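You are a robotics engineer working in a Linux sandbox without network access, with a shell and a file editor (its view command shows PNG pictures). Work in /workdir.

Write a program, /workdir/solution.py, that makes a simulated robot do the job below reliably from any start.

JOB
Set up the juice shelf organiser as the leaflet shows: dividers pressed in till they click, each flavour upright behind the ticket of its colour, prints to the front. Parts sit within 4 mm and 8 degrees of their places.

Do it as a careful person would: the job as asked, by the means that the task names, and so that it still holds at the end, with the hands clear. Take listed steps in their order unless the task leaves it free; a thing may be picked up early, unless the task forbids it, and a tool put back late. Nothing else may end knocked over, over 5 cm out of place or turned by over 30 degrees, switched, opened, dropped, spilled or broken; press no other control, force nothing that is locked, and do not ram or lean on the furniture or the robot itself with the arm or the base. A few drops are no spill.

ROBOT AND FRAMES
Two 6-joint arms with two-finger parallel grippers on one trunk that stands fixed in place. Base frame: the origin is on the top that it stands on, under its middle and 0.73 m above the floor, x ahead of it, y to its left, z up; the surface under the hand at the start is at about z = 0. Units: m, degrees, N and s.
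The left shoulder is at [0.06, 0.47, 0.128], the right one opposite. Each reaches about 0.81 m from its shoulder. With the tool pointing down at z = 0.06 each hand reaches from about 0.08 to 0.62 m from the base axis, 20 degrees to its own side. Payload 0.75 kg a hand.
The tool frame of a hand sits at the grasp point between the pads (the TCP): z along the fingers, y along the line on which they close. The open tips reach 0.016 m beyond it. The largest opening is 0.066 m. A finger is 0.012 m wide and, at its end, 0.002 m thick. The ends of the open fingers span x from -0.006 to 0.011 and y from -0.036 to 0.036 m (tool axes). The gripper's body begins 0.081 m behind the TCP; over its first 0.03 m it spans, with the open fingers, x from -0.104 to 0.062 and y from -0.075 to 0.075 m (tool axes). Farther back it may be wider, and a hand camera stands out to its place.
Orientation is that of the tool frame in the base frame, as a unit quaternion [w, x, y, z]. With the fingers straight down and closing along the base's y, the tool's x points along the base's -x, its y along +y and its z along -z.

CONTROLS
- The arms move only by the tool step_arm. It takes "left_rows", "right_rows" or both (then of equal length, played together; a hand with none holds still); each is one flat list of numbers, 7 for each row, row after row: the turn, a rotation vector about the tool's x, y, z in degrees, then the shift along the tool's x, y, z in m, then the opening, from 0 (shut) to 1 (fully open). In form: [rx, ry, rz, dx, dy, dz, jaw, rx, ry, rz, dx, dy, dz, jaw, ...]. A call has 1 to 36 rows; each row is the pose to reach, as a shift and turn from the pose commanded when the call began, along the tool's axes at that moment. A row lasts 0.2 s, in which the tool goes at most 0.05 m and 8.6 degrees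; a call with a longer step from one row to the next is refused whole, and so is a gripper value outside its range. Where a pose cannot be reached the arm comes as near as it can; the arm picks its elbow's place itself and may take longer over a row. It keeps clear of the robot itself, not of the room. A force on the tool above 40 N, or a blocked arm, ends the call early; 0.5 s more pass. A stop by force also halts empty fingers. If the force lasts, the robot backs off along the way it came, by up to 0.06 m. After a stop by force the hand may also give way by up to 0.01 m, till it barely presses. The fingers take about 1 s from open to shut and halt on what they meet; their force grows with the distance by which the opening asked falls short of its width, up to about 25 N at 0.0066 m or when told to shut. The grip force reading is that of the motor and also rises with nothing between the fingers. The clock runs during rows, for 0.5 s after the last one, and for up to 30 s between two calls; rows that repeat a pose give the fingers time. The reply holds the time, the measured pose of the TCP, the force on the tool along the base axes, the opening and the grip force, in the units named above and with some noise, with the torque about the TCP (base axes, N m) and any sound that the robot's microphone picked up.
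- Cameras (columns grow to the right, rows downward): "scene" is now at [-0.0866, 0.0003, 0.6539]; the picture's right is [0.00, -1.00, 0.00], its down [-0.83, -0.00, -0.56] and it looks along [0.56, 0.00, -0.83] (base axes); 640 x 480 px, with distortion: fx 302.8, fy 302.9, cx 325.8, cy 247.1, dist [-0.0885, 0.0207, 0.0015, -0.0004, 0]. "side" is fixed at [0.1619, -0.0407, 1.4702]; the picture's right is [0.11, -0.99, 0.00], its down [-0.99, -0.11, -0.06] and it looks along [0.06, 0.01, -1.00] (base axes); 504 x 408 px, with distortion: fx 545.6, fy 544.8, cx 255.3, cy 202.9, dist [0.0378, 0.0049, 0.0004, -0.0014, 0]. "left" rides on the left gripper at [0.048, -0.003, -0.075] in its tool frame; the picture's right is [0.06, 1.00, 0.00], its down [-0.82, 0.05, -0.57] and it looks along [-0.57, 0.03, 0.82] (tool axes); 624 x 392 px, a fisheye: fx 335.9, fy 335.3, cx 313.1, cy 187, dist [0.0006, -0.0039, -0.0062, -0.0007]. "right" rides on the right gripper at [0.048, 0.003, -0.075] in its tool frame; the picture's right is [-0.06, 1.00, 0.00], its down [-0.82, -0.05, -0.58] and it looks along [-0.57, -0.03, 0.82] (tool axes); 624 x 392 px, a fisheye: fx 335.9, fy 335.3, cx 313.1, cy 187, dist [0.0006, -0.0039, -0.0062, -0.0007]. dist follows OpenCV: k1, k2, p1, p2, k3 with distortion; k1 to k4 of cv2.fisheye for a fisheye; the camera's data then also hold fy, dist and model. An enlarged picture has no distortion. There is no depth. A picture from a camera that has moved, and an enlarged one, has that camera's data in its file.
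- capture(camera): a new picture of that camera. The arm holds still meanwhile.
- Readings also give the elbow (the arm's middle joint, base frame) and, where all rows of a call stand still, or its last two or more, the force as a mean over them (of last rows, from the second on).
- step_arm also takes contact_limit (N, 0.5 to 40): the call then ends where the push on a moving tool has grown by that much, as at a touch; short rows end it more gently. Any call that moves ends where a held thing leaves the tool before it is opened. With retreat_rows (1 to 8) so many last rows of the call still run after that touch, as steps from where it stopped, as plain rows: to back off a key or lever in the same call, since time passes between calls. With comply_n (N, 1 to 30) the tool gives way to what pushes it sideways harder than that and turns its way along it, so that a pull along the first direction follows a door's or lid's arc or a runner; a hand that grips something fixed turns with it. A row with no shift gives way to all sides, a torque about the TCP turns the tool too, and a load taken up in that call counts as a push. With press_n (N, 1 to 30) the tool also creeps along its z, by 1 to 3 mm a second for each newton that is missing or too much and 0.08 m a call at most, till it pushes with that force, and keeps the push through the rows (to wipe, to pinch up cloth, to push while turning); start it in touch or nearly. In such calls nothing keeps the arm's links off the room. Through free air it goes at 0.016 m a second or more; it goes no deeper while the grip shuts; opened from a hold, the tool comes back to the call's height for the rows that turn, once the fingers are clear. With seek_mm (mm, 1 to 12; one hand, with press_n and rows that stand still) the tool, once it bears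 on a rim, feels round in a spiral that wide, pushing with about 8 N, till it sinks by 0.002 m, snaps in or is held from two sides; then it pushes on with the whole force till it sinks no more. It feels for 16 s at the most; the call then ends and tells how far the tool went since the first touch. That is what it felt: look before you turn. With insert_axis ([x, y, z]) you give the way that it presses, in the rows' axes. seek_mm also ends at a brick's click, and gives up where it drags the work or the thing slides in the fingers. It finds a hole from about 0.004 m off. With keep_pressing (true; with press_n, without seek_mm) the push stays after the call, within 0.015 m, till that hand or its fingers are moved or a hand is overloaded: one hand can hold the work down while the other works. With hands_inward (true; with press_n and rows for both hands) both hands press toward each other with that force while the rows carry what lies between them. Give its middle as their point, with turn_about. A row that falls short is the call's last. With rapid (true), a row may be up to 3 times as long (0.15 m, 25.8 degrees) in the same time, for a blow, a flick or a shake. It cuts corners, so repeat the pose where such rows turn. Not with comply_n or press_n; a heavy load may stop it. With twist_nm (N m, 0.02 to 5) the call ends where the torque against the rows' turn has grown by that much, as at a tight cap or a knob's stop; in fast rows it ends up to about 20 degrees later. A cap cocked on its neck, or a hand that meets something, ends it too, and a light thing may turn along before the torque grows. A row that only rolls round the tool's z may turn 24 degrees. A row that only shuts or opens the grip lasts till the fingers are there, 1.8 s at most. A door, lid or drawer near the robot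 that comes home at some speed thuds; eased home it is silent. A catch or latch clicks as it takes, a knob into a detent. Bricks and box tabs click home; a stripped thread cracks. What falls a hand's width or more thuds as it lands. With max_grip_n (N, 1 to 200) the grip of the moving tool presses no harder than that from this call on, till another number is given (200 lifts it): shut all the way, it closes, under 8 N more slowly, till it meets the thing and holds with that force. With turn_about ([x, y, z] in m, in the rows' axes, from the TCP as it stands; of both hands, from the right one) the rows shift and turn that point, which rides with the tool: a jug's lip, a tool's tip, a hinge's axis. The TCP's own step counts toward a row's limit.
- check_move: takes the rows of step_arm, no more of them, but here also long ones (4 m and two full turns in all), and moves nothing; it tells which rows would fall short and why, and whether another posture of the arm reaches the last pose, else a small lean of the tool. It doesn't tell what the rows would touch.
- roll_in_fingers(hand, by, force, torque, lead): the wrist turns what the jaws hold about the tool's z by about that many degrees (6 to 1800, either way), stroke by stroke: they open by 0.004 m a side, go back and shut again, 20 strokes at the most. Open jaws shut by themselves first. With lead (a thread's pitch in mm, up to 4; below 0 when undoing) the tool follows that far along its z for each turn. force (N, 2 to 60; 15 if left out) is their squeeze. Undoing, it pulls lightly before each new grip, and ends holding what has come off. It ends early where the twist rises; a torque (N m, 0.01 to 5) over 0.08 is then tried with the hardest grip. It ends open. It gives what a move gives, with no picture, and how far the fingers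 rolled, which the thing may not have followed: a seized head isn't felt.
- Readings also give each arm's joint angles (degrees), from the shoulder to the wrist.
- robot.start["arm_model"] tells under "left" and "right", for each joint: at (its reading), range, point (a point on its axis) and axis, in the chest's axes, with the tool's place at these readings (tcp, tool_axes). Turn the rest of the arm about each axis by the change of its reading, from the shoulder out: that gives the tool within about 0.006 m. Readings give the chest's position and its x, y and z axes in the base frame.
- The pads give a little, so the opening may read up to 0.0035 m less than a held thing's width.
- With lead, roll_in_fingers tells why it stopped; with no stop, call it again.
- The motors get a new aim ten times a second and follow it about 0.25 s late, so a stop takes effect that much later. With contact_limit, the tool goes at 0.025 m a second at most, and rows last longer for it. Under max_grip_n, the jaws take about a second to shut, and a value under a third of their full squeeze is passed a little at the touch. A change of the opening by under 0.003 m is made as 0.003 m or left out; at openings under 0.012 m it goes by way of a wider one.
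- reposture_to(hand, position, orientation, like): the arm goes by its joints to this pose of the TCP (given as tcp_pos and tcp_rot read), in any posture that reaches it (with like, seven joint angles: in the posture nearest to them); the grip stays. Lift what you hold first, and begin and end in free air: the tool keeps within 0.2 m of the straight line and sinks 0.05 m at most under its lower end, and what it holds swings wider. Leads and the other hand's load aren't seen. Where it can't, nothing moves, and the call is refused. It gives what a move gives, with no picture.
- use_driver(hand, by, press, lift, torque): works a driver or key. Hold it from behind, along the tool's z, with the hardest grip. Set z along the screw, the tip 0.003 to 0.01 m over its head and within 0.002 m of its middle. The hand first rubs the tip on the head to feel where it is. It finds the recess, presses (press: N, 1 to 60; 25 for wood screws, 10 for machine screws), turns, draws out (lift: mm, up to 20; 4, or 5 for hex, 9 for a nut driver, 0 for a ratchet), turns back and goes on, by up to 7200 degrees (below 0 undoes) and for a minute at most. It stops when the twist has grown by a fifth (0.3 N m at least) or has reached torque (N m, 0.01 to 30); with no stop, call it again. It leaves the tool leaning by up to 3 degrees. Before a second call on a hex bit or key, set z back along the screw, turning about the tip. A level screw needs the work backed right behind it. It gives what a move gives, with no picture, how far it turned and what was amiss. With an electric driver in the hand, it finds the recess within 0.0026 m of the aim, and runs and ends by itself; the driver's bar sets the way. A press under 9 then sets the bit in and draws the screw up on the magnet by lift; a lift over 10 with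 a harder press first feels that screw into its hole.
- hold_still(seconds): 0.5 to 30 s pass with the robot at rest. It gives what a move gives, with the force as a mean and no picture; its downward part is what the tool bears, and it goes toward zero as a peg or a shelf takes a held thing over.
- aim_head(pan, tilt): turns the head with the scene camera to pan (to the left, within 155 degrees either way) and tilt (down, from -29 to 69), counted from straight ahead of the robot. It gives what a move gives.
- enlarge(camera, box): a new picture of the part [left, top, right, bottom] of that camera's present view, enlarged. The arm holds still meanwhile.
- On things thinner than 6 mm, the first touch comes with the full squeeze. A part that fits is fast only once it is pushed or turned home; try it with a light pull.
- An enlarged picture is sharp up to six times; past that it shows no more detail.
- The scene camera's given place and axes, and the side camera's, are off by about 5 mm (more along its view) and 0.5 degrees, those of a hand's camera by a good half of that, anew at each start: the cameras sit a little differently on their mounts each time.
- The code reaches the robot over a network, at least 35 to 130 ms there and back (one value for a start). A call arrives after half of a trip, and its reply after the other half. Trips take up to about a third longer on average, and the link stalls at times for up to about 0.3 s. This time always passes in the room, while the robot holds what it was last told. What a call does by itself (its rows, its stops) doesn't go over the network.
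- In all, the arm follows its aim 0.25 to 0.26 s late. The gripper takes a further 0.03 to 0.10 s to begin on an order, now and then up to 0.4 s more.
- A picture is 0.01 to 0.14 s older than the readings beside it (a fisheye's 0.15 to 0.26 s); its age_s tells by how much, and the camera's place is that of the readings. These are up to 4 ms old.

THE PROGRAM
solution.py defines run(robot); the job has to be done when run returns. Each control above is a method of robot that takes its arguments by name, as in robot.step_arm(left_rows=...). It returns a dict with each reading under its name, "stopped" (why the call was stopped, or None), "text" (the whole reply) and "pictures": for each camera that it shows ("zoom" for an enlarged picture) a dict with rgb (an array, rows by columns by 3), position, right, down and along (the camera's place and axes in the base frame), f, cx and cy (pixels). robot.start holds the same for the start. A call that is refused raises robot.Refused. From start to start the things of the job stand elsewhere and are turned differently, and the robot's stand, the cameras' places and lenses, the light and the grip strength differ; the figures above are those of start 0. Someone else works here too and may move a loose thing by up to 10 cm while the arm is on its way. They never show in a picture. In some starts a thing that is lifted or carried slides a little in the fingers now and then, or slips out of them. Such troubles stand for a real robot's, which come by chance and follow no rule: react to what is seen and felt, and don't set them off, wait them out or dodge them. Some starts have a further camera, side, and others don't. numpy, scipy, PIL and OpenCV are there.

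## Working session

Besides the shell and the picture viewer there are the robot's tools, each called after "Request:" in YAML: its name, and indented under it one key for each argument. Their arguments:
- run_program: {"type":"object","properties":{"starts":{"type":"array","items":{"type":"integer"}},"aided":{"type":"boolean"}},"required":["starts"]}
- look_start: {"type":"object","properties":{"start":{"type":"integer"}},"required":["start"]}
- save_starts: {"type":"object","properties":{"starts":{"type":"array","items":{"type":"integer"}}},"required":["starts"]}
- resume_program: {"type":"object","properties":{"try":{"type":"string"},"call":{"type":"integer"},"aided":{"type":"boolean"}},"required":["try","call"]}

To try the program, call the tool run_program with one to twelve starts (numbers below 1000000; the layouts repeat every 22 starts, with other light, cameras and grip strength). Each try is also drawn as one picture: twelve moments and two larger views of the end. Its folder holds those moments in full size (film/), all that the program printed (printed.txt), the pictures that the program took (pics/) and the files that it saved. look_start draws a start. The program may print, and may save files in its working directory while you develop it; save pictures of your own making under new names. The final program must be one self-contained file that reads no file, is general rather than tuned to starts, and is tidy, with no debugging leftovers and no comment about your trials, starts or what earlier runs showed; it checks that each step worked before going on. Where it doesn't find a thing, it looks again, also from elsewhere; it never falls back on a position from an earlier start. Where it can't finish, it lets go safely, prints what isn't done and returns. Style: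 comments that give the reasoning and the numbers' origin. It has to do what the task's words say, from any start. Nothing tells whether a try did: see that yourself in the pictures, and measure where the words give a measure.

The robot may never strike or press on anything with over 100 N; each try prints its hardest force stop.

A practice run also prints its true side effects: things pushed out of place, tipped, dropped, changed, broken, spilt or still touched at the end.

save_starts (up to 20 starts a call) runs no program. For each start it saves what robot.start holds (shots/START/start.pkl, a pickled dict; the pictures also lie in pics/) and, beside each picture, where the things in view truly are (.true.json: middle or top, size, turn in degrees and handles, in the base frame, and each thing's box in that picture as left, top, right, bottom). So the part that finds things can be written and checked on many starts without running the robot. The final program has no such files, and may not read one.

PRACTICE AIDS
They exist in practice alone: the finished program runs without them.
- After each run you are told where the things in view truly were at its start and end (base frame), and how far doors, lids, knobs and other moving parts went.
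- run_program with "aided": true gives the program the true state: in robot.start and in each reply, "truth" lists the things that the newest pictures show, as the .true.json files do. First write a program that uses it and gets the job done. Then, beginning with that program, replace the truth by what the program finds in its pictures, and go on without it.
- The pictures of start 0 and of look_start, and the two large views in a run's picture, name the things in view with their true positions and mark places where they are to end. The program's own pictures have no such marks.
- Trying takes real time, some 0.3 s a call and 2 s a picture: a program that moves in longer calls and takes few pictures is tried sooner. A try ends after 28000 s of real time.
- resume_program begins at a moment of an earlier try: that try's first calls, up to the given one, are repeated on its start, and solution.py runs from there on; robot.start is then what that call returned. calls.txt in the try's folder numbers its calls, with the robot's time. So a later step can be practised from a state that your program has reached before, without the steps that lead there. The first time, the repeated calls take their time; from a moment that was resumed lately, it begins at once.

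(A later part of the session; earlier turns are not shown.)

```bash
cd /workdir; cat src/d_find.py
```

```text
# ------------------------------------------------------------------ finding things in pictures


class Rig:
    """Whatever carries a camera; fits move its pose T."""

    def __init__(self, T):
        self.T = T


def reproject(views, rig, mount, f, centre, size):
    """One view made of several that were taken from the same point."""
    rgb = np.zeros((size[1], size[0], 3), np.uint8)
    out = View(rgb, f, centre, rig, mount, views[0].blockers)
    covered = np.zeros(rgb.shape[:2], bool)
    for view in views:
        K, K_out = (np.array([[v.f, 0, v.centre[0]], [0, v.f, v.centre[1]], [0, 0, 1]]) for v in (view, out))
        H = K_out @ out.T[:3, :3].T @ view.T[:3, :3] @ np.linalg.inv(K)
        source = cv2.GaussianBlur(view.rgb, (0, 0), 0.4 * view.f / f) if view.f > 1.5 * f else view.rgb
        part = cv2.warpPerspective(source, H, tuple(size), borderMode=cv2.BORDER_REPLICATE)
        inside = cv2.warpPerspective(np.ones(view.rgb.shape[:2], np.uint8), H, tuple(size), flags=cv2.INTER_NEAREST) > 0
        both = inside & covered
        if both.sum() > 500:
            # The camera brightens dark parts of its view; the overlap tells by how much.
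            part = cv2.convertScaleAbs(part, alpha=rgb[both].mean() / max(1.0, part[both].mean()))
        fresh = inside if covered.any() else np.ones_like(inside)
        rgb[fresh] = part[fresh]
        covered |= inside
    return out


def top_view(view, pixel, z):
    """The view turned to look straight down; what lies at the height z then keeps its size wherever it is."""
    eye = view.T[:3, 3]
    down = pose(np.array([-EY, -EX, -EZ]).T, eye)
    centre = ((REACHED[1][1] - eye[1]) / pixel, (REACHED[0][1] - eye[0]) / pixel)
    size = [int(np.ptp(span) / pixel) for span in REACHED[::-1]]
    return reproject([view], view.rig, inv(view.rig.T) @ down, (eye[2] - z) / pixel, centre, size)


# The part of the top that the arms can work on, with room for the leaflet behind it: x and y.
REACHED = ((-0.04, 0.76), (-0.72, 0.72))


def in_reach(point):
    return all(low < x < high for x, (low, high) in zip(point, REACHED))


def search_flat(view, shape, z, turns, count, span=(-0.72, 0.72)):
    """Where a flat thing may lie: its edges at the height z are slid over the whole top, at each of the turns."""
    pixel = 3 * MM
    top = top_view(view, pixel / 2, z)
    small = cv2.resize(top.level(1.4), None, fx=0.5, fy=0.5, interpolation=cv2.INTER_AREA)
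    pad = int(shape.size / pixel) + 2
    maps = np.pad((edge_maps(small, 0.035) * 255).astype(np.uint8), ((0, 0), (0, 0), (pad, pad), (pad, pad)))
    s = shape.samples[(np.abs(shape.samples[:, 2] - z) < 2 * MM) & (np.abs(shape.samples[:, 5]) < 0.1)]
    s = s[np.linspace(0, len(s) - 1, 200).astype(int)]
    left, right = (int((REACHED[1][1] - y) / pixel) for y in span[::-1])
    rows, columns = small.shape[0], min(right, small.shape[1]) - left
    best, best_turn = np.zeros((rows, columns), np.uint16), np.zeros((rows, columns))
    for angle in turns:
        R = rot(EZ * angle)
        cells = np.round(-(s[:, :3] @ R.T)[:, 1::-1] / pixel).astype(int) + [pad + left, pad]
        bins = edge_bins(-(s[:, 12:15] @ R.T)[:, 1::-1], s[:, 17])
        score = np.zeros_like(best)
        for b, shade, (u, v) in zip(bins, s[:, 17], cells):
            score += maps[b, int(shade != 0), v:v + rows, u:u + columns]
        best_turn[score > best] = angle
        best = np.maximum(best, score)
    tops = np.argwhere(best == cv2.dilate(best, np.ones((9, 9))))
    tops = tops[np.argsort(-best[tuple(tops.T)].astype(int))[:count]]
    return [flat_pose(*top.on_level((2 * (u + left) + 0.5, 2 * v + 0.5), z)[:2], 0, best_turn[v, u]) for v, u in tops]


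def lies_flat(body, metres=0.02, radians=5 * DEG):
    """A belief that a body lies on the top, about where it is thought to be."""
    return near_to(body, level_part(body.T), (metres, metres, 0.1 * MM), (0.03 * DEG, 0.03 * DEG, radians))


def best_fit(view, shape, poses, others, name, reaches=(10, 6, 3, 3)):
    """The best of some rough poses on the top: its support, the body, and the view with the camera shifted to suit
    it (a wrong camera height would otherwise leave only half of the edges met)."""
    found = []
    for T in poses:
        rig = Rig(view.rig.T)
        loose, body = view.on(rig), Body(shape, T, name)
        beliefs = [lies_flat(body), near_to(rig, rig.T, 5 * MM, 0.1 * DEG)]
        align([loose], [body], others, [body, rig], beliefs, reaches, most=400)
        found.append((support([loose], body, others)[0], body, loose))
    return max(found, key=lambda f: f[0])


def jiggled(view, fit, others):
    """A flat thing has parallel edges 4 to 8 mm apart, so a fit may be one edge off: tries it again from around."""
    for _ in range(3):
        _, body, loose = fit
        steps = [flat_pose(x * MM, y * MM, 0, a * DEG) for x, y, a in
                 ((5, 0, 0), (-5, 0, 0), (0, 6, 0), (0, -6, 0), (0, 3, 1), (0, -3, 1), (0, 3, -1), (0, -3, -1))]
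        T = moved_for(view, body, loose.T)
        better = best_fit(view, body.shape, [T @ step for step in steps], others, body.name, (4, 3, 3))
        if better[0] < fit[0] + 0.01:
            break
        fit = better
    return fit


def moved_for(view, body, camera):
    """The flat pose in which a body looks, from the view's camera, as it would look from `camera`."""
    T = view.T @ inv(camera) @ body.T
    return flat_pose(*view.on_level(view.project(T[:3, 3]), 0)[:2], 0, yaw_of(T))


def find_deck(view, others=()):
    poses = search_flat(view, DECK, 16 * MM, np.radians(np.arange(0, 180, 2.5)), 3, (-0.45, 0.45))
    # Turned about, its stripes and slots fall on themselves if it is also shifted by 12 mm.
    flips = (np.eye(4), turn(EZ, math.pi) @ shift(y=-12 * MM))
    return best_fit(view, DECK, [T @ flip for T in poses for flip in flips], list(others), "deck")


def stock_on(T):
    """Where the dividers and the tickets stand on a tray with the pose T."""
    return ([Body(DIVIDER, T @ shift(x * MM, 65 * MM, 8 * MM), "divider") for x in RACK_SLOTS] +
            [Body(TICKET, T @ shift(x * MM, -105 * MM, 8 * MM), "ticket") for x in BAR_SLOTS])


def wood_view(view):
    return View(cv2.merge([(150 * tints(view)["wood"] + 50).astype(np.uint8)] * 3), view.f, view.centre, view.rig)


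def find_tray_and_board(view, others):
    """Both are wooden plates of one size.  The tray is the one with the grey dividers over a corner."""
    tint = tints(view)
    plates = search_flat(wood_view(view), WOOD_PATCH, 8 * MM, np.radians(np.arange(0, 180, 2)), 6)
    plates = plates[:1] + [T for T in plates if apart(T, plates[0])[0] > 0.27][:1]
    grey = 1 - np.maximum.reduce([tint[name] for name in FLAVOURS + ("wood",)])

    def greyness(T):
        return lookup(grey, view.project(np.vstack([apply(b.T, DIVIDER.rim) for b in stock_on(T)[:4]]))[None]).mean()

    rough = Body(STOCKED, max([T @ turn(EZ, a) for T in plates for a in (0, math.pi)], key=greyness))
    cameras = slide(view, [rough], others, 30, np.radians([-2, -1, 0, 1, 2]), (0.98, 1, 1.02), 4)
    tray = best_fit(view, STOCKED, [moved_for(view, rough, camera) for camera in cameras], others, "tray")
    rest = [T for T in plates if apart(T, rough.T)[0] > 0.2]
    board = jiggled(view, best_fit(view, BOARD, rest, others, "board"), others) if rest else None
    return jiggled(view, tray, others), board


def level_camera(view, fits):
    """Finds the camera's height and tilt from the things that lie flat on the top, and puts them in its frame."""
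    rig, nominal, bodies = view.rig, view.rig.T, [body for _, body, _ in fits]
    middles = np.array([apply(inv(loose.rig.T), body.T[:3, 3]) for _, body, loose in fits])
    spread = np.array([8 * MM, 0.6 * DEG, 0.6 * DEG])

    def tilted(x):
        return nudge(nominal, np.r_[0, 0, x * spread, 0])

    rig.T = tilted(least_squares(lambda x: np.r_[x, apply(tilted(x), middles)[:, 2] / (2 * MM)], np.zeros(3)).x)
    for _, body, loose in fits:
        body.T = moved_for(view, body, loose.T)
    beliefs = [near_to(rig, nominal, (0.3 * MM, 0.3 * MM, spread[0]), (*spread[1:], 0.02 * DEG))]
    align([view], bodies, bodies, [rig] + bodies, beliefs + [lies_flat(body) for body in bodies], (4, 3, 3, 3), 900)


def leaflet_pose(x, y, yaw):
    return flat_pose(x, y, 1.5 * MM, yaw) @ turn(EX, -LEAFLET_LEAN)


def find_leaflet(view, others):
    """The leaflet stands somewhere behind the work and faces the robot."""
    found = []
    for x, y in itertools.product((0.5, 0.6), (-0.15, 0.0, 0.15)):
        rough = Body(LEAFLET, leaflet_pose(x, y, -90 * DEG))
        for camera in slide(view, [rough], others, 130, np.radians([-4, -2, 0, 2, 4]), (0.96, 0.98, 1, 1.02, 1.04), 2):
            T = view.T @ inv(camera) @ rough.T
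            foot = view.on_level(view.project(T[:3, 3]), 0)
            body = Body(LEAFLET, leaflet_pose(foot[0], foot[1], yaw_of(T)), "leaflet")
            align([view], [body], others, [body], [near_to(body, body.T, (0.03, 0.03, 0.5 * MM), (0.3 * DEG, 0.3 * DEG, 8 * DEG))],
                  (20, 12, 6, 3, 3), most=400)
            found.append((support([view], body, others, 2.0)[0], body))
    return max(found, key=lambda f: f[0], default=(0.0, None))


def tints(view):
    """How much each pixel looks like each flavour, like wood, and like a black back stop (0 to 1)."""
    if "tints" not in view.made:
        image = cv2.GaussianBlur(view.rgb.astype(np.float32) + 1, (0, 0), 1.0)
        # White is the colour of the bright, dull pixels, which are mostly the top's.
        few = image[::5, ::5]
        dull = few[cv2.cvtColor(few, cv2.COLOR_RGB2HSV)[..., 1] < 0.25]
        dull = dull if len(dull) > 50 else few.reshape(-1, 3)
        white = np.median(dull[dull.sum(1) >= np.percentile(dull.sum(1), 65)], axis=0)
        hue, rich, light = cv2.split(cv2.cvtColor(image / white, cv2.COLOR_RGB2HSV))

        def above(x, middle, width):
            return np.clip((x - middle) / width + 0.5, 0, 1)

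        def hues(middle, half):
            return above(half, np.abs((hue - middle + 180) % 360 - 180), 8)

        # Wood has the hue of the orange cartons; they are richer by 0.3, whatever the camera makes of both.
        warm = hues(32, 17) * above(rich, 0.22, 0.08)
        wood = rich[(warm > 0.5) & (rich < 0.66)]
        orange = above(rich, (np.median(wood) if len(wood) > 0.02 * rich.size else 0.46) + 0.22, 0.08)
        lit = above(light, 0.4, 0.15)
        view.made["tints"] = dict(
            guava=hues(103, 25) * above(rich, 0.33, 0.1) * lit, litchi=hues(350, 20) * above(rich, 0.42, 0.1) * lit,
            orange=warm * orange * above(light, 0.55, 0.15), wood=warm * (1 - orange),
            stop=(1 - above(light, 0.42, 0.16)) * (1 - hues(150, 50) * above(rich, 0.25, 0.1)) *
            (1 - above(rich * light, 0.11, 0.05)))
    return view.made["tints"]


def silhouette(view, body, canvas, value=1, scale=1.0, origin=(0, 0)):
    for solid in body.shape.solids:
        points = apply(body.T, solid.core + 0.7 * solid.radius * np.sign(solid.core - solid.middle))
        if apply(inv(view.T), points)[:, 2].min() > 5 * MM:
            uv = (view.project(points) - origin) * scale
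            cv2.fillConvexPoly(canvas, cv2.convexHull(np.round(uv * 8).astype(np.int32)), value, shift=3)
    return canvas


def gaps_under(points, supports):
    """How far each point is from the top or the nearest of the supports; below zero if it is sunk in."""
    gaps, middle = points[:, 2], points.mean(0)
    for body in supports:
        if np.linalg.norm(body.middle - middle) < body.shape.size + 0.08:
            inside = apply(inv(body.T), points)
            for solid in body.shape.solids:
                under = solid.planes[:, 2] < -0.9 if body.shape.size > 0.1 else np.zeros(len(solid.planes), bool)
                gaps = np.minimum(gaps, depth_in(solid.planes[~under], inside))
    return gaps


def rests(body, supports, spread=0.5 * MM):
    return [body], lambda T: gaps_under(apply(T, body.shape.rim), supports).min(keepdims=True) / spread


def turns_about_z(ups, step, span=360):
    """Orientations in which each of the given directions of a thing points up."""
    out = []
    for up in unit(ups):
        axis = np.cross(up, EZ)
        R = rot((unit(axis) if np.linalg.norm(axis) > 1e-6 else EX) * math.acos(up[2]))
        out += [rot(EZ * a) @ R for a in np.radians(np.arange(0, span, step))]
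    return np.array(out)


def all_round(count):
    k = np.arange(count) + 0.5
    z, angle = 1 - 2 * k / count, k * math.pi * (3 - math.sqrt(5))
    return np.c_[np.sqrt(1 - z * z) * np.cos(angle), np.sqrt(1 - z * z) * np.sin(angle), z]


def face_ups(shape):
    """The up directions of a thing that stands, or lies on a broad face of its hull."""
    hull = ConvexHull(np.vstack([solid.core for solid in shape.solids]))
    areas = {}
    for simplex, plane in zip(hull.simplices, hull.equations):
        a, b, c = hull.points[simplex]
        key = tuple(np.round(-plane[:3], 2) + 0.0)
        areas[key] = areas.get(key, 0) + np.linalg.norm(np.cross(b - a, c - a)) / 2
    return np.array([key for key, area in areas.items() if area > 450 * MM * MM or key[2] == 1])


@functools.lru_cache(maxsize=None)
def attitudes(shape):
    """The orientations to try for a loose thing, and which of them are rests on a flat top.  Leaning on something,
    a thing mostly keeps one of its edges on the top, so it is tipped about one of its own axes."""
    flat = turns_about_z(face_ups(shape), 5)
    angles = np.radians(np.arange(0, 360, 12))
    tipped = [math.cos(a) * u + math.sin(a) * v for a in angles for u, v in ((EZ, EX), (EZ, EY))]
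    leaning = turns_about_z(tipped if shape is not STOP else np.vstack([tipped, all_round(60)]), 12)
    return np.vstack([flat, leaning]), np.arange(len(flat) + len(leaning)) < len(flat)


def marks_of(shape):
    """Points on a shape with their normals, and whether each has the thing's tint (1) or not (0)."""
    return CARTON_MARKS if shape is CARTON else np.c_[shape.skin[::5], np.ones(len(shape.skin[::5]))]


@functools.lru_cache(maxsize=None)
def aspects(shape):
    """How a shape looks from 300 directions: 60 points on its edges (place, tangent, outward, shade, length, whether
    plain) and 24 on its faces (place, tint), and the area that it covers."""
    sights, edges, faces, areas = all_round(300), [], [], []
    body, marks = Body(shape, shift(z=1)), marks_of(shape)
    for sight in sights:
        eye = body.middle + 0.5 * sight
        camera = pose(turns_about_z([-sight], 360)[0].T, eye)
        view = View(np.zeros((400, 400, 3), np.uint8), 1000, (200, 200), Rig(camera))
        line = Outline(view, body, [], gap=3)
        pick = np.searchsorted(np.cumsum(line.length), (np.arange(60) + 0.5) / 60 * line.length.sum())
        edges.append(np.c_[line.points - body.middle, line.tangent, line.across, line.shade,
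                           np.full(len(line), line.length.sum() / 60), line.plain][pick])
        seen = np.maximum(marks[:, 3:6] @ sight, 0) * ~hidden(apply(body.T, marks[:, :3]), eye, [body])
        pick = np.searchsorted(np.cumsum(seen), (np.arange(24) + 0.5) / 24 * seen.sum())
        faces.append(np.c_[marks[:, :3] - shape.middle, marks[:, 6]][pick])
        areas.append(silhouette(view, body, view.rgb[..., 0].copy()).sum() * (0.5 / 1000) ** 2)
    return sights, np.array(edges), np.array(faces), np.array(areas)


# Evidence for a pose is counted in metres of edge.  Any line meets some edge by chance, which is taken off: more for
# outlines, which have to show, than for creases, which may not.  A square centimetre of the right tint is worth 1 cm.
CHANCE_PLAIN, CHANCE_CREASE, TINT_WORTH = 0.42, 0.3, 100.0


def match_aspects(view, shape, like, unseen, seed, level, count):
    """The poses near the pixel `seed`, on a support at the height `level`, in which a shape's edges and tint best
    meet the picture's.  Pixels that are `unseen` count for nothing."""
    turns, flat = attitudes(shape)
    sights, edges, faces, areas = aspects(shape)
    play, half = 13, 40  # in cells, of which 22 make the shape's radius
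    cell = shape.size / 22 * view.f / apply(inv(view.T), view.on_level(seed, level + 0.5 * shape.size))[2]
    grid = np.stack(np.meshgrid(*[np.arange(-half, half, 0.5) * cell] * 2), -1) + seed
    maps = edge_maps(lookup(view.level(max(0.8, round(0.35 * cell, 1))), grid), 0.04).reshape(24, *grid.shape[:2])
    maps = np.array([cv2.blur(cv2.dilate(m, np.ones((3, 3))), (3, 3))[::2, ::2] for m in maps]) - CHANCE_PLAIN
    tint = cv2.blur(lookup(like, grid), (3, 3))[::2, ::2] - 0.5
    maps = np.concatenate([maps, maps[::2] + CHANCE_PLAIN - CHANCE_CREASE, [-tint, tint]])
    maps *= (1 - lookup(unseen, grid[::2, ::2])) * view.shows(grid[::2, ::2])
    windows = np.lib.stride_tricks.sliding_window_view(maps, (2 * play + 1,) * 2, axis=(1, 2))

    lowest = np.einsum("nj,pj->np", turns[:, 2], shape.corners - shape.middle).min(1)
    middles = view.on_level(np.tile(seed, (len(turns), 1)), level - lowest)
    nearest = (np.einsum("nij,ni->nj", turns, view.T[:3, 3] - middles) @ sights.T).argmax(1)
    edges, faces = edges[nearest], faces[nearest]

    def placed(local):
        return view.project(np.einsum("nij,npj->npi", turns, local) + middles[:, None])

    uv = placed(edges[..., :3])
    normal = (placed(edges[..., :3] + MM * edges[..., 3:6]) - uv)[..., ::-1] * [1, -1]
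    normal *= np.where(((placed(edges[..., :3] + MM * edges[..., 6:9]) - uv) * normal).sum(2) < 0, -1, 1)[..., None]
    bins = edge_bins(normal.reshape(-1, 2), edges[..., 9].ravel()).reshape(uv.shape[:2])
    channels = np.c_[np.where(edges[..., 11] > 0, 2 * bins + (edges[..., 9] != 0), 24 + bins), 36 + faces[..., 3]]
    worth = np.c_[edges[..., 10], np.repeat(areas[nearest, None] * TINT_WORTH / 24, 24, 1)].astype(np.float32)
    cells = np.round((np.hstack([uv, placed(faces[..., :3])]) - seed) / cell + half - play).astype(int)
    cells = cells.clip(0, windows.shape[1] - 1)
    score = np.zeros((len(turns), 2 * play + 1, 2 * play + 1), np.float32)
    for channel, weight, (u, v) in zip(channels.astype(int).T, worth.T, cells.transpose(1, 2, 0)):
        score += weight[:, None, None] * windows[channel, v, u]

    poses, score = [], score.reshape(len(turns), -1)
    for group, most in ((flat, count // 2), (~flat, count)):
        for k in np.flatnonzero(group)[np.argsort(-score[group].max(1))[:60]]:
            v, u = divmod(score[k].argmax(), 2 * play + 1)
            middle = view.on_level(seed + (np.array([u, v]) - play) * cell, level - lowest[k])
            T = pose(turns[k], middle - turns[k] @ shape.middle)
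            if len(poses) < most and not any(alike(shape, T, other) for other in poses):
                poses.append(T)
    return poses


def alike(shape, A, B):
    """Whether two poses of a shape look much the same.  All but a back stop look the same when turned about."""
    twins = [B] if shape is STOP else [B, B @ turn(EZ, math.pi)]
    return any(np.abs(apply(A, shape.corners) - apply(T, shape.corners)).max() < 0.25 * shape.size for T in twins)


def tint_agreement(view, body, others):
    """The share of a thing's seen face that has the tint that it should have, and the share that is seen."""
    marks = marks_of(body.shape)
    points, eye = apply(body.T, marks[:, :3]), view.T[:3, 3]
    facing = np.maximum((marks[:, 3:6] @ body.T[:3, :3].T * unit(eye - points)).sum(1), 0)
    facing *= ~hidden(points, eye, [body])
    uv = view.project(points)
    seen = facing * view.shows(uv) * ~hidden(points, eye, [b for b in others if b is not body] + view.blockers)
    if seen.sum() < 1:
        return 0.5, 0.0
    agreed = 1 - np.abs(lookup(tints(view)[body.tint], uv[None])[0] - marks[:, 6])
    return agreed @ seen / seen.sum(), seen.sum() / facing.sum()


def evidence(views, body, others):
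    """How much the pictures speak for a loose thing's pose, and that as a share of the most that they could."""
    total = most = 0.0
    for view in views:
        line = Outline(view, body, others, gap=3)
        if len(line):
            chance = np.where(line.plain, CHANCE_PLAIN, CHANCE_CREASE)
            within = max(1.3, 0.4 * MM * view.f / np.linalg.norm(body.middle - view.T[:3, 3]))
            total += line.length @ (line.met(within) - chance)
            most += line.length @ (1 - chance)
            if body.tint and body.shape in (CARTON, STOP):
                agreed, seen = tint_agreement(view, body, others)
                sights, _, _, areas = aspects(body.shape)
                area = seen * TINT_WORTH * areas[(sights @ body.T[:3, :3].T @ (view.T[:3, 3] - body.middle)).argmax()]
                total, most = total + area * (agreed - 0.5), most + area * 0.5
    return total, total / (most + 0.02)


def unsteadiness(body, supports):
    """How far a thing's middle is from standing over the points on which it touches, and how far it is sunk in."""
    points = apply(body.T, body.shape.rim)
    gaps = gaps_under(points, supports)
    touching = points[gaps < max(gaps.min(), 0) + 2.5 * MM, :2] - body.middle[:2]
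    ways = np.array([(math.cos(a), math.sin(a)) for a in np.radians(np.arange(0, 360, 15))])
    return max(0.0, (touching @ ways.T).min(0).max() - 3 * MM) + max(0.0, abs(gaps.min()) - MM)


def settle_fit(views, body, others, supports, reaches=(8, 6, 4, 3, 3)):
    """Fits a loose thing's pose.  Returns its evidence, less some if it couldn't rest so, and its share."""
    beliefs = [near_to(body, body.T, 8 * MM, 6 * DEG), rests(body, supports)]
    align(views, [body], others, [body], beliefs, reaches, most=220)
    total, share = evidence(views, body, others)
    return total - 5 * len(views) * min(unsteadiness(body, supports), 12 * MM), share


def level_at(place, supports):
    """The height of the broad support under a place."""
    return max([0.0] + [body.shape.solids[0].core[:, 2].max() for body in supports if body.shape.size > 0.1 and
                        depth_in(body.shape.solids[0].planes, apply(inv(body.T), [[*place[:2], 4 * MM]]))[0] < 0])


def rested(view, shape, T, supports):
    """The pose moved along the line of sight till it rests on the top or on a broad support."""
    sight = unit(apply(T, shape.middle) - view.T[:3, 3])
    for _ in range(3):
        gap = gaps_under(apply(T, shape.rim), [body for body in supports if body.shape.size > 0.1]).min()
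        T = shift(*sight * gap / max(0.3, -sight[2])) @ T
    return T


def fit_near(view, tint, seed, others, supports, unseen, count=12):
    """The likeliest poses of a carton or back stop at a pixel, best first, each with its evidence and share."""
    shape = STOP if tint == "stop" else CARTON
    level = min(8 * MM, level_at(view.on_level(seed, 0.03), supports))
    found = []
    for T in match_aspects(view, shape, tints(view)[tint], unseen, seed, level, count):
        body = Body(shape, rested(view, shape, T, supports), tint, tint)
        found.append((*settle_fit([view], body, others, supports), body))
    return sorted(found, key=lambda f: -f[0])


def seeds(view, like, size, floor):
    """The middles of patches of a tint that are about `size` across or more, the fullest first."""
    span = size * view.f / np.linalg.norm(view.on_level(view.size / 2, 0.03) - view.T[:3, 3])
    k = max(1, int(span / 10))
    small = cv2.GaussianBlur(cv2.resize(like, None, fx=1 / k, fy=1 / k, interpolation=cv2.INTER_AREA), (0, 0),
                             0.42 * span / k)
    small = small - 0.7 * cv2.GaussianBlur(small, (0, 0), 1.2 * span / k)  # wide patches are something else
    tops = np.argwhere((small == cv2.dilate(small, np.ones((9, 9)))) & (small > floor))
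    return [(k * (np.array([u, v]) + 0.5) - 0.5) for v, u in tops[np.argsort(-small[tuple(tops.T)])]]


def find_loose(view, wanted, others, supports):
    """Looks for cartons and back stops; `wanted` lists their tints.  The plainest is taken first, and what it covers
    no longer counts for or against the rest, so that half-hidden things are found too."""
    wanted, found, tried = list(wanted), [], []
    unseen = np.zeros(view.rgb.shape[:2], np.float32)
    for body in view.blockers + [b for b in others if b.tint]:
        silhouette(view, body, unseen)
    robot = np.zeros_like(unseen)
    for body in view.blockers:
        silhouette(view, body, robot)
    robot = cv2.blur(robot, (int(0.08 * view.f),) * 2) > 0.02  # its model may be two degrees off
    while wanted:
        for tint in set(wanted):
            like = tints(view)[tint] * (1 - cv2.dilate(unseen, np.ones((7, 7))))
            places = seeds(view, like, *((0.03, 0.16) if tint == "stop" else (0.045, 0.1)))
            places = [p for p in places if in_reach(view.on_level(p, 0.03)) and
                      not (tint == "stop" and robot[int(p[1]), int(p[0])])]
            for seed in places[:12]:
                if all(t != tint or np.linalg.norm(seed - s) > 0.012 * view.f for t, s, _ in tried):
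                    tried.append((tint, seed, fit_near(view, tint, seed, others + found, supports, unseen)[0]))
        fits = [fit for tint, _, fit in tried if tint in wanted and fit[1] > 0.25]
        if not fits:
            break
        body = max(fits, key=lambda fit: fit[0])[2]
        wanted.remove(body.tint)
        found.append(body)
        silhouette(view, body, unseen)
        middle = view.project(body.middle)
        tried = [t for t in tried if np.linalg.norm(t[1] - middle) > 0.16 * view.f]
    return found


def best_of(views, body, starts, others, beliefs, reaches=(10, 6, 4, 3, 3)):
    """Fits a body's edges from each of some poses, and leaves it at the best fit, whose share is returned.
    Its tint isn't used: close up, faces mirror what is around them."""
    others, found = [b for b in others if b is not body], []
    for T in starts:
        trial = Body(body.shape, T)
        held_to = beliefs(trial)
        align(views, [trial], others, [trial], held_to, reaches, most=250)
        total, share = evidence(views, trial, others)
        doubt = sum(np.sum(errors(trial.T) ** 2) for _, errors in held_to)
        found.append((total - 1.5 * MM * doubt, share, trial.T))
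    _, share, body.T = max(found, key=lambda f: f[0])
    return share


def turn_dot_back(view, carton, others):
    """A carton's two wide faces look alike, but the foil dot for the straw is by its back right corner.
    Turns the pose about if need be, and returns whether the dot was seen."""
    spots = apply(carton.T, np.array([[(s * (13.3 + x), s * (11 + y), 120.2) for x, y in
                                       ((0, 0), (2, 0), (-2, 0), (0, 2), (0, -2))] for s in (1, -1)]) * MM)
    eye, uv = view.T[:3, 3], view.project(spots)
    blockers = [b for b in others if b is not carton] + view.blockers
    if carton.T[:3, 2] @ unit(eye - spots[0, 0]) < 0.3 or not view.shows(uv).all() or hidden(spots[:, 0], eye, blockers).any():
        return False
    colours = lookup(view.rgb, uv).mean(1) + 1
    grey = colours.min(1) / colours.max(1)  # about 0.85 for foil, 0.2 to 0.6 for the print
    if grey[1] > grey[0]:
        carton.T = carton.T @ turn(EZ, math.pi)
    return abs(grey[0] - grey[1]) > 0.12


def flavours_at(view, patches, blockers):
    """Shares the flavours out among three patches of points, by their tints."""
    scores = []
    for points in patches:
        seen = ~hidden(points, view.T[:3, 3], blockers + view.blockers)
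        uv = view.project(points)[None]
        scores.append({name: lookup(tints(view)[name], uv)[0] @ seen / (seen.sum() + 5) for name in FLAVOURS})
    return max(itertools.permutations(FLAVOURS), key=lambda order: sum(s[name] for s, name in zip(scores, order)))


def patch_on(T, xs, y, zs):
    return apply(T, np.array([(x, y, z) for x in np.linspace(*xs, 12) for z in np.linspace(*zs, 6)]) * MM)


def seen_share(view, body, others):
    """How much of a thing's outline isn't hidden."""
    bare = view.on(view.rig)
    bare.blockers = []
    return Outline(view, body, others).length.sum() / (Outline(bare, body, []).length.sum() + MM)


def find_again(view, flat, others):
    """The best fit of a flat thing that has been moved."""
    if flat.shape is DECK:
        return jiggled(view, find_deck(view, others), others)
    plates = search_flat(wood_view(view), WOOD_PATCH, 8 * MM, yaw_of(flat.T) + np.radians(np.arange(-44, 45, 2)), 4)
    return jiggled(view, best_fit(view, flat.shape, [T for T in plates if apart(T, flat.T)[0] < 0.15] + [flat.T],
                                  others, flat.name), others)
```

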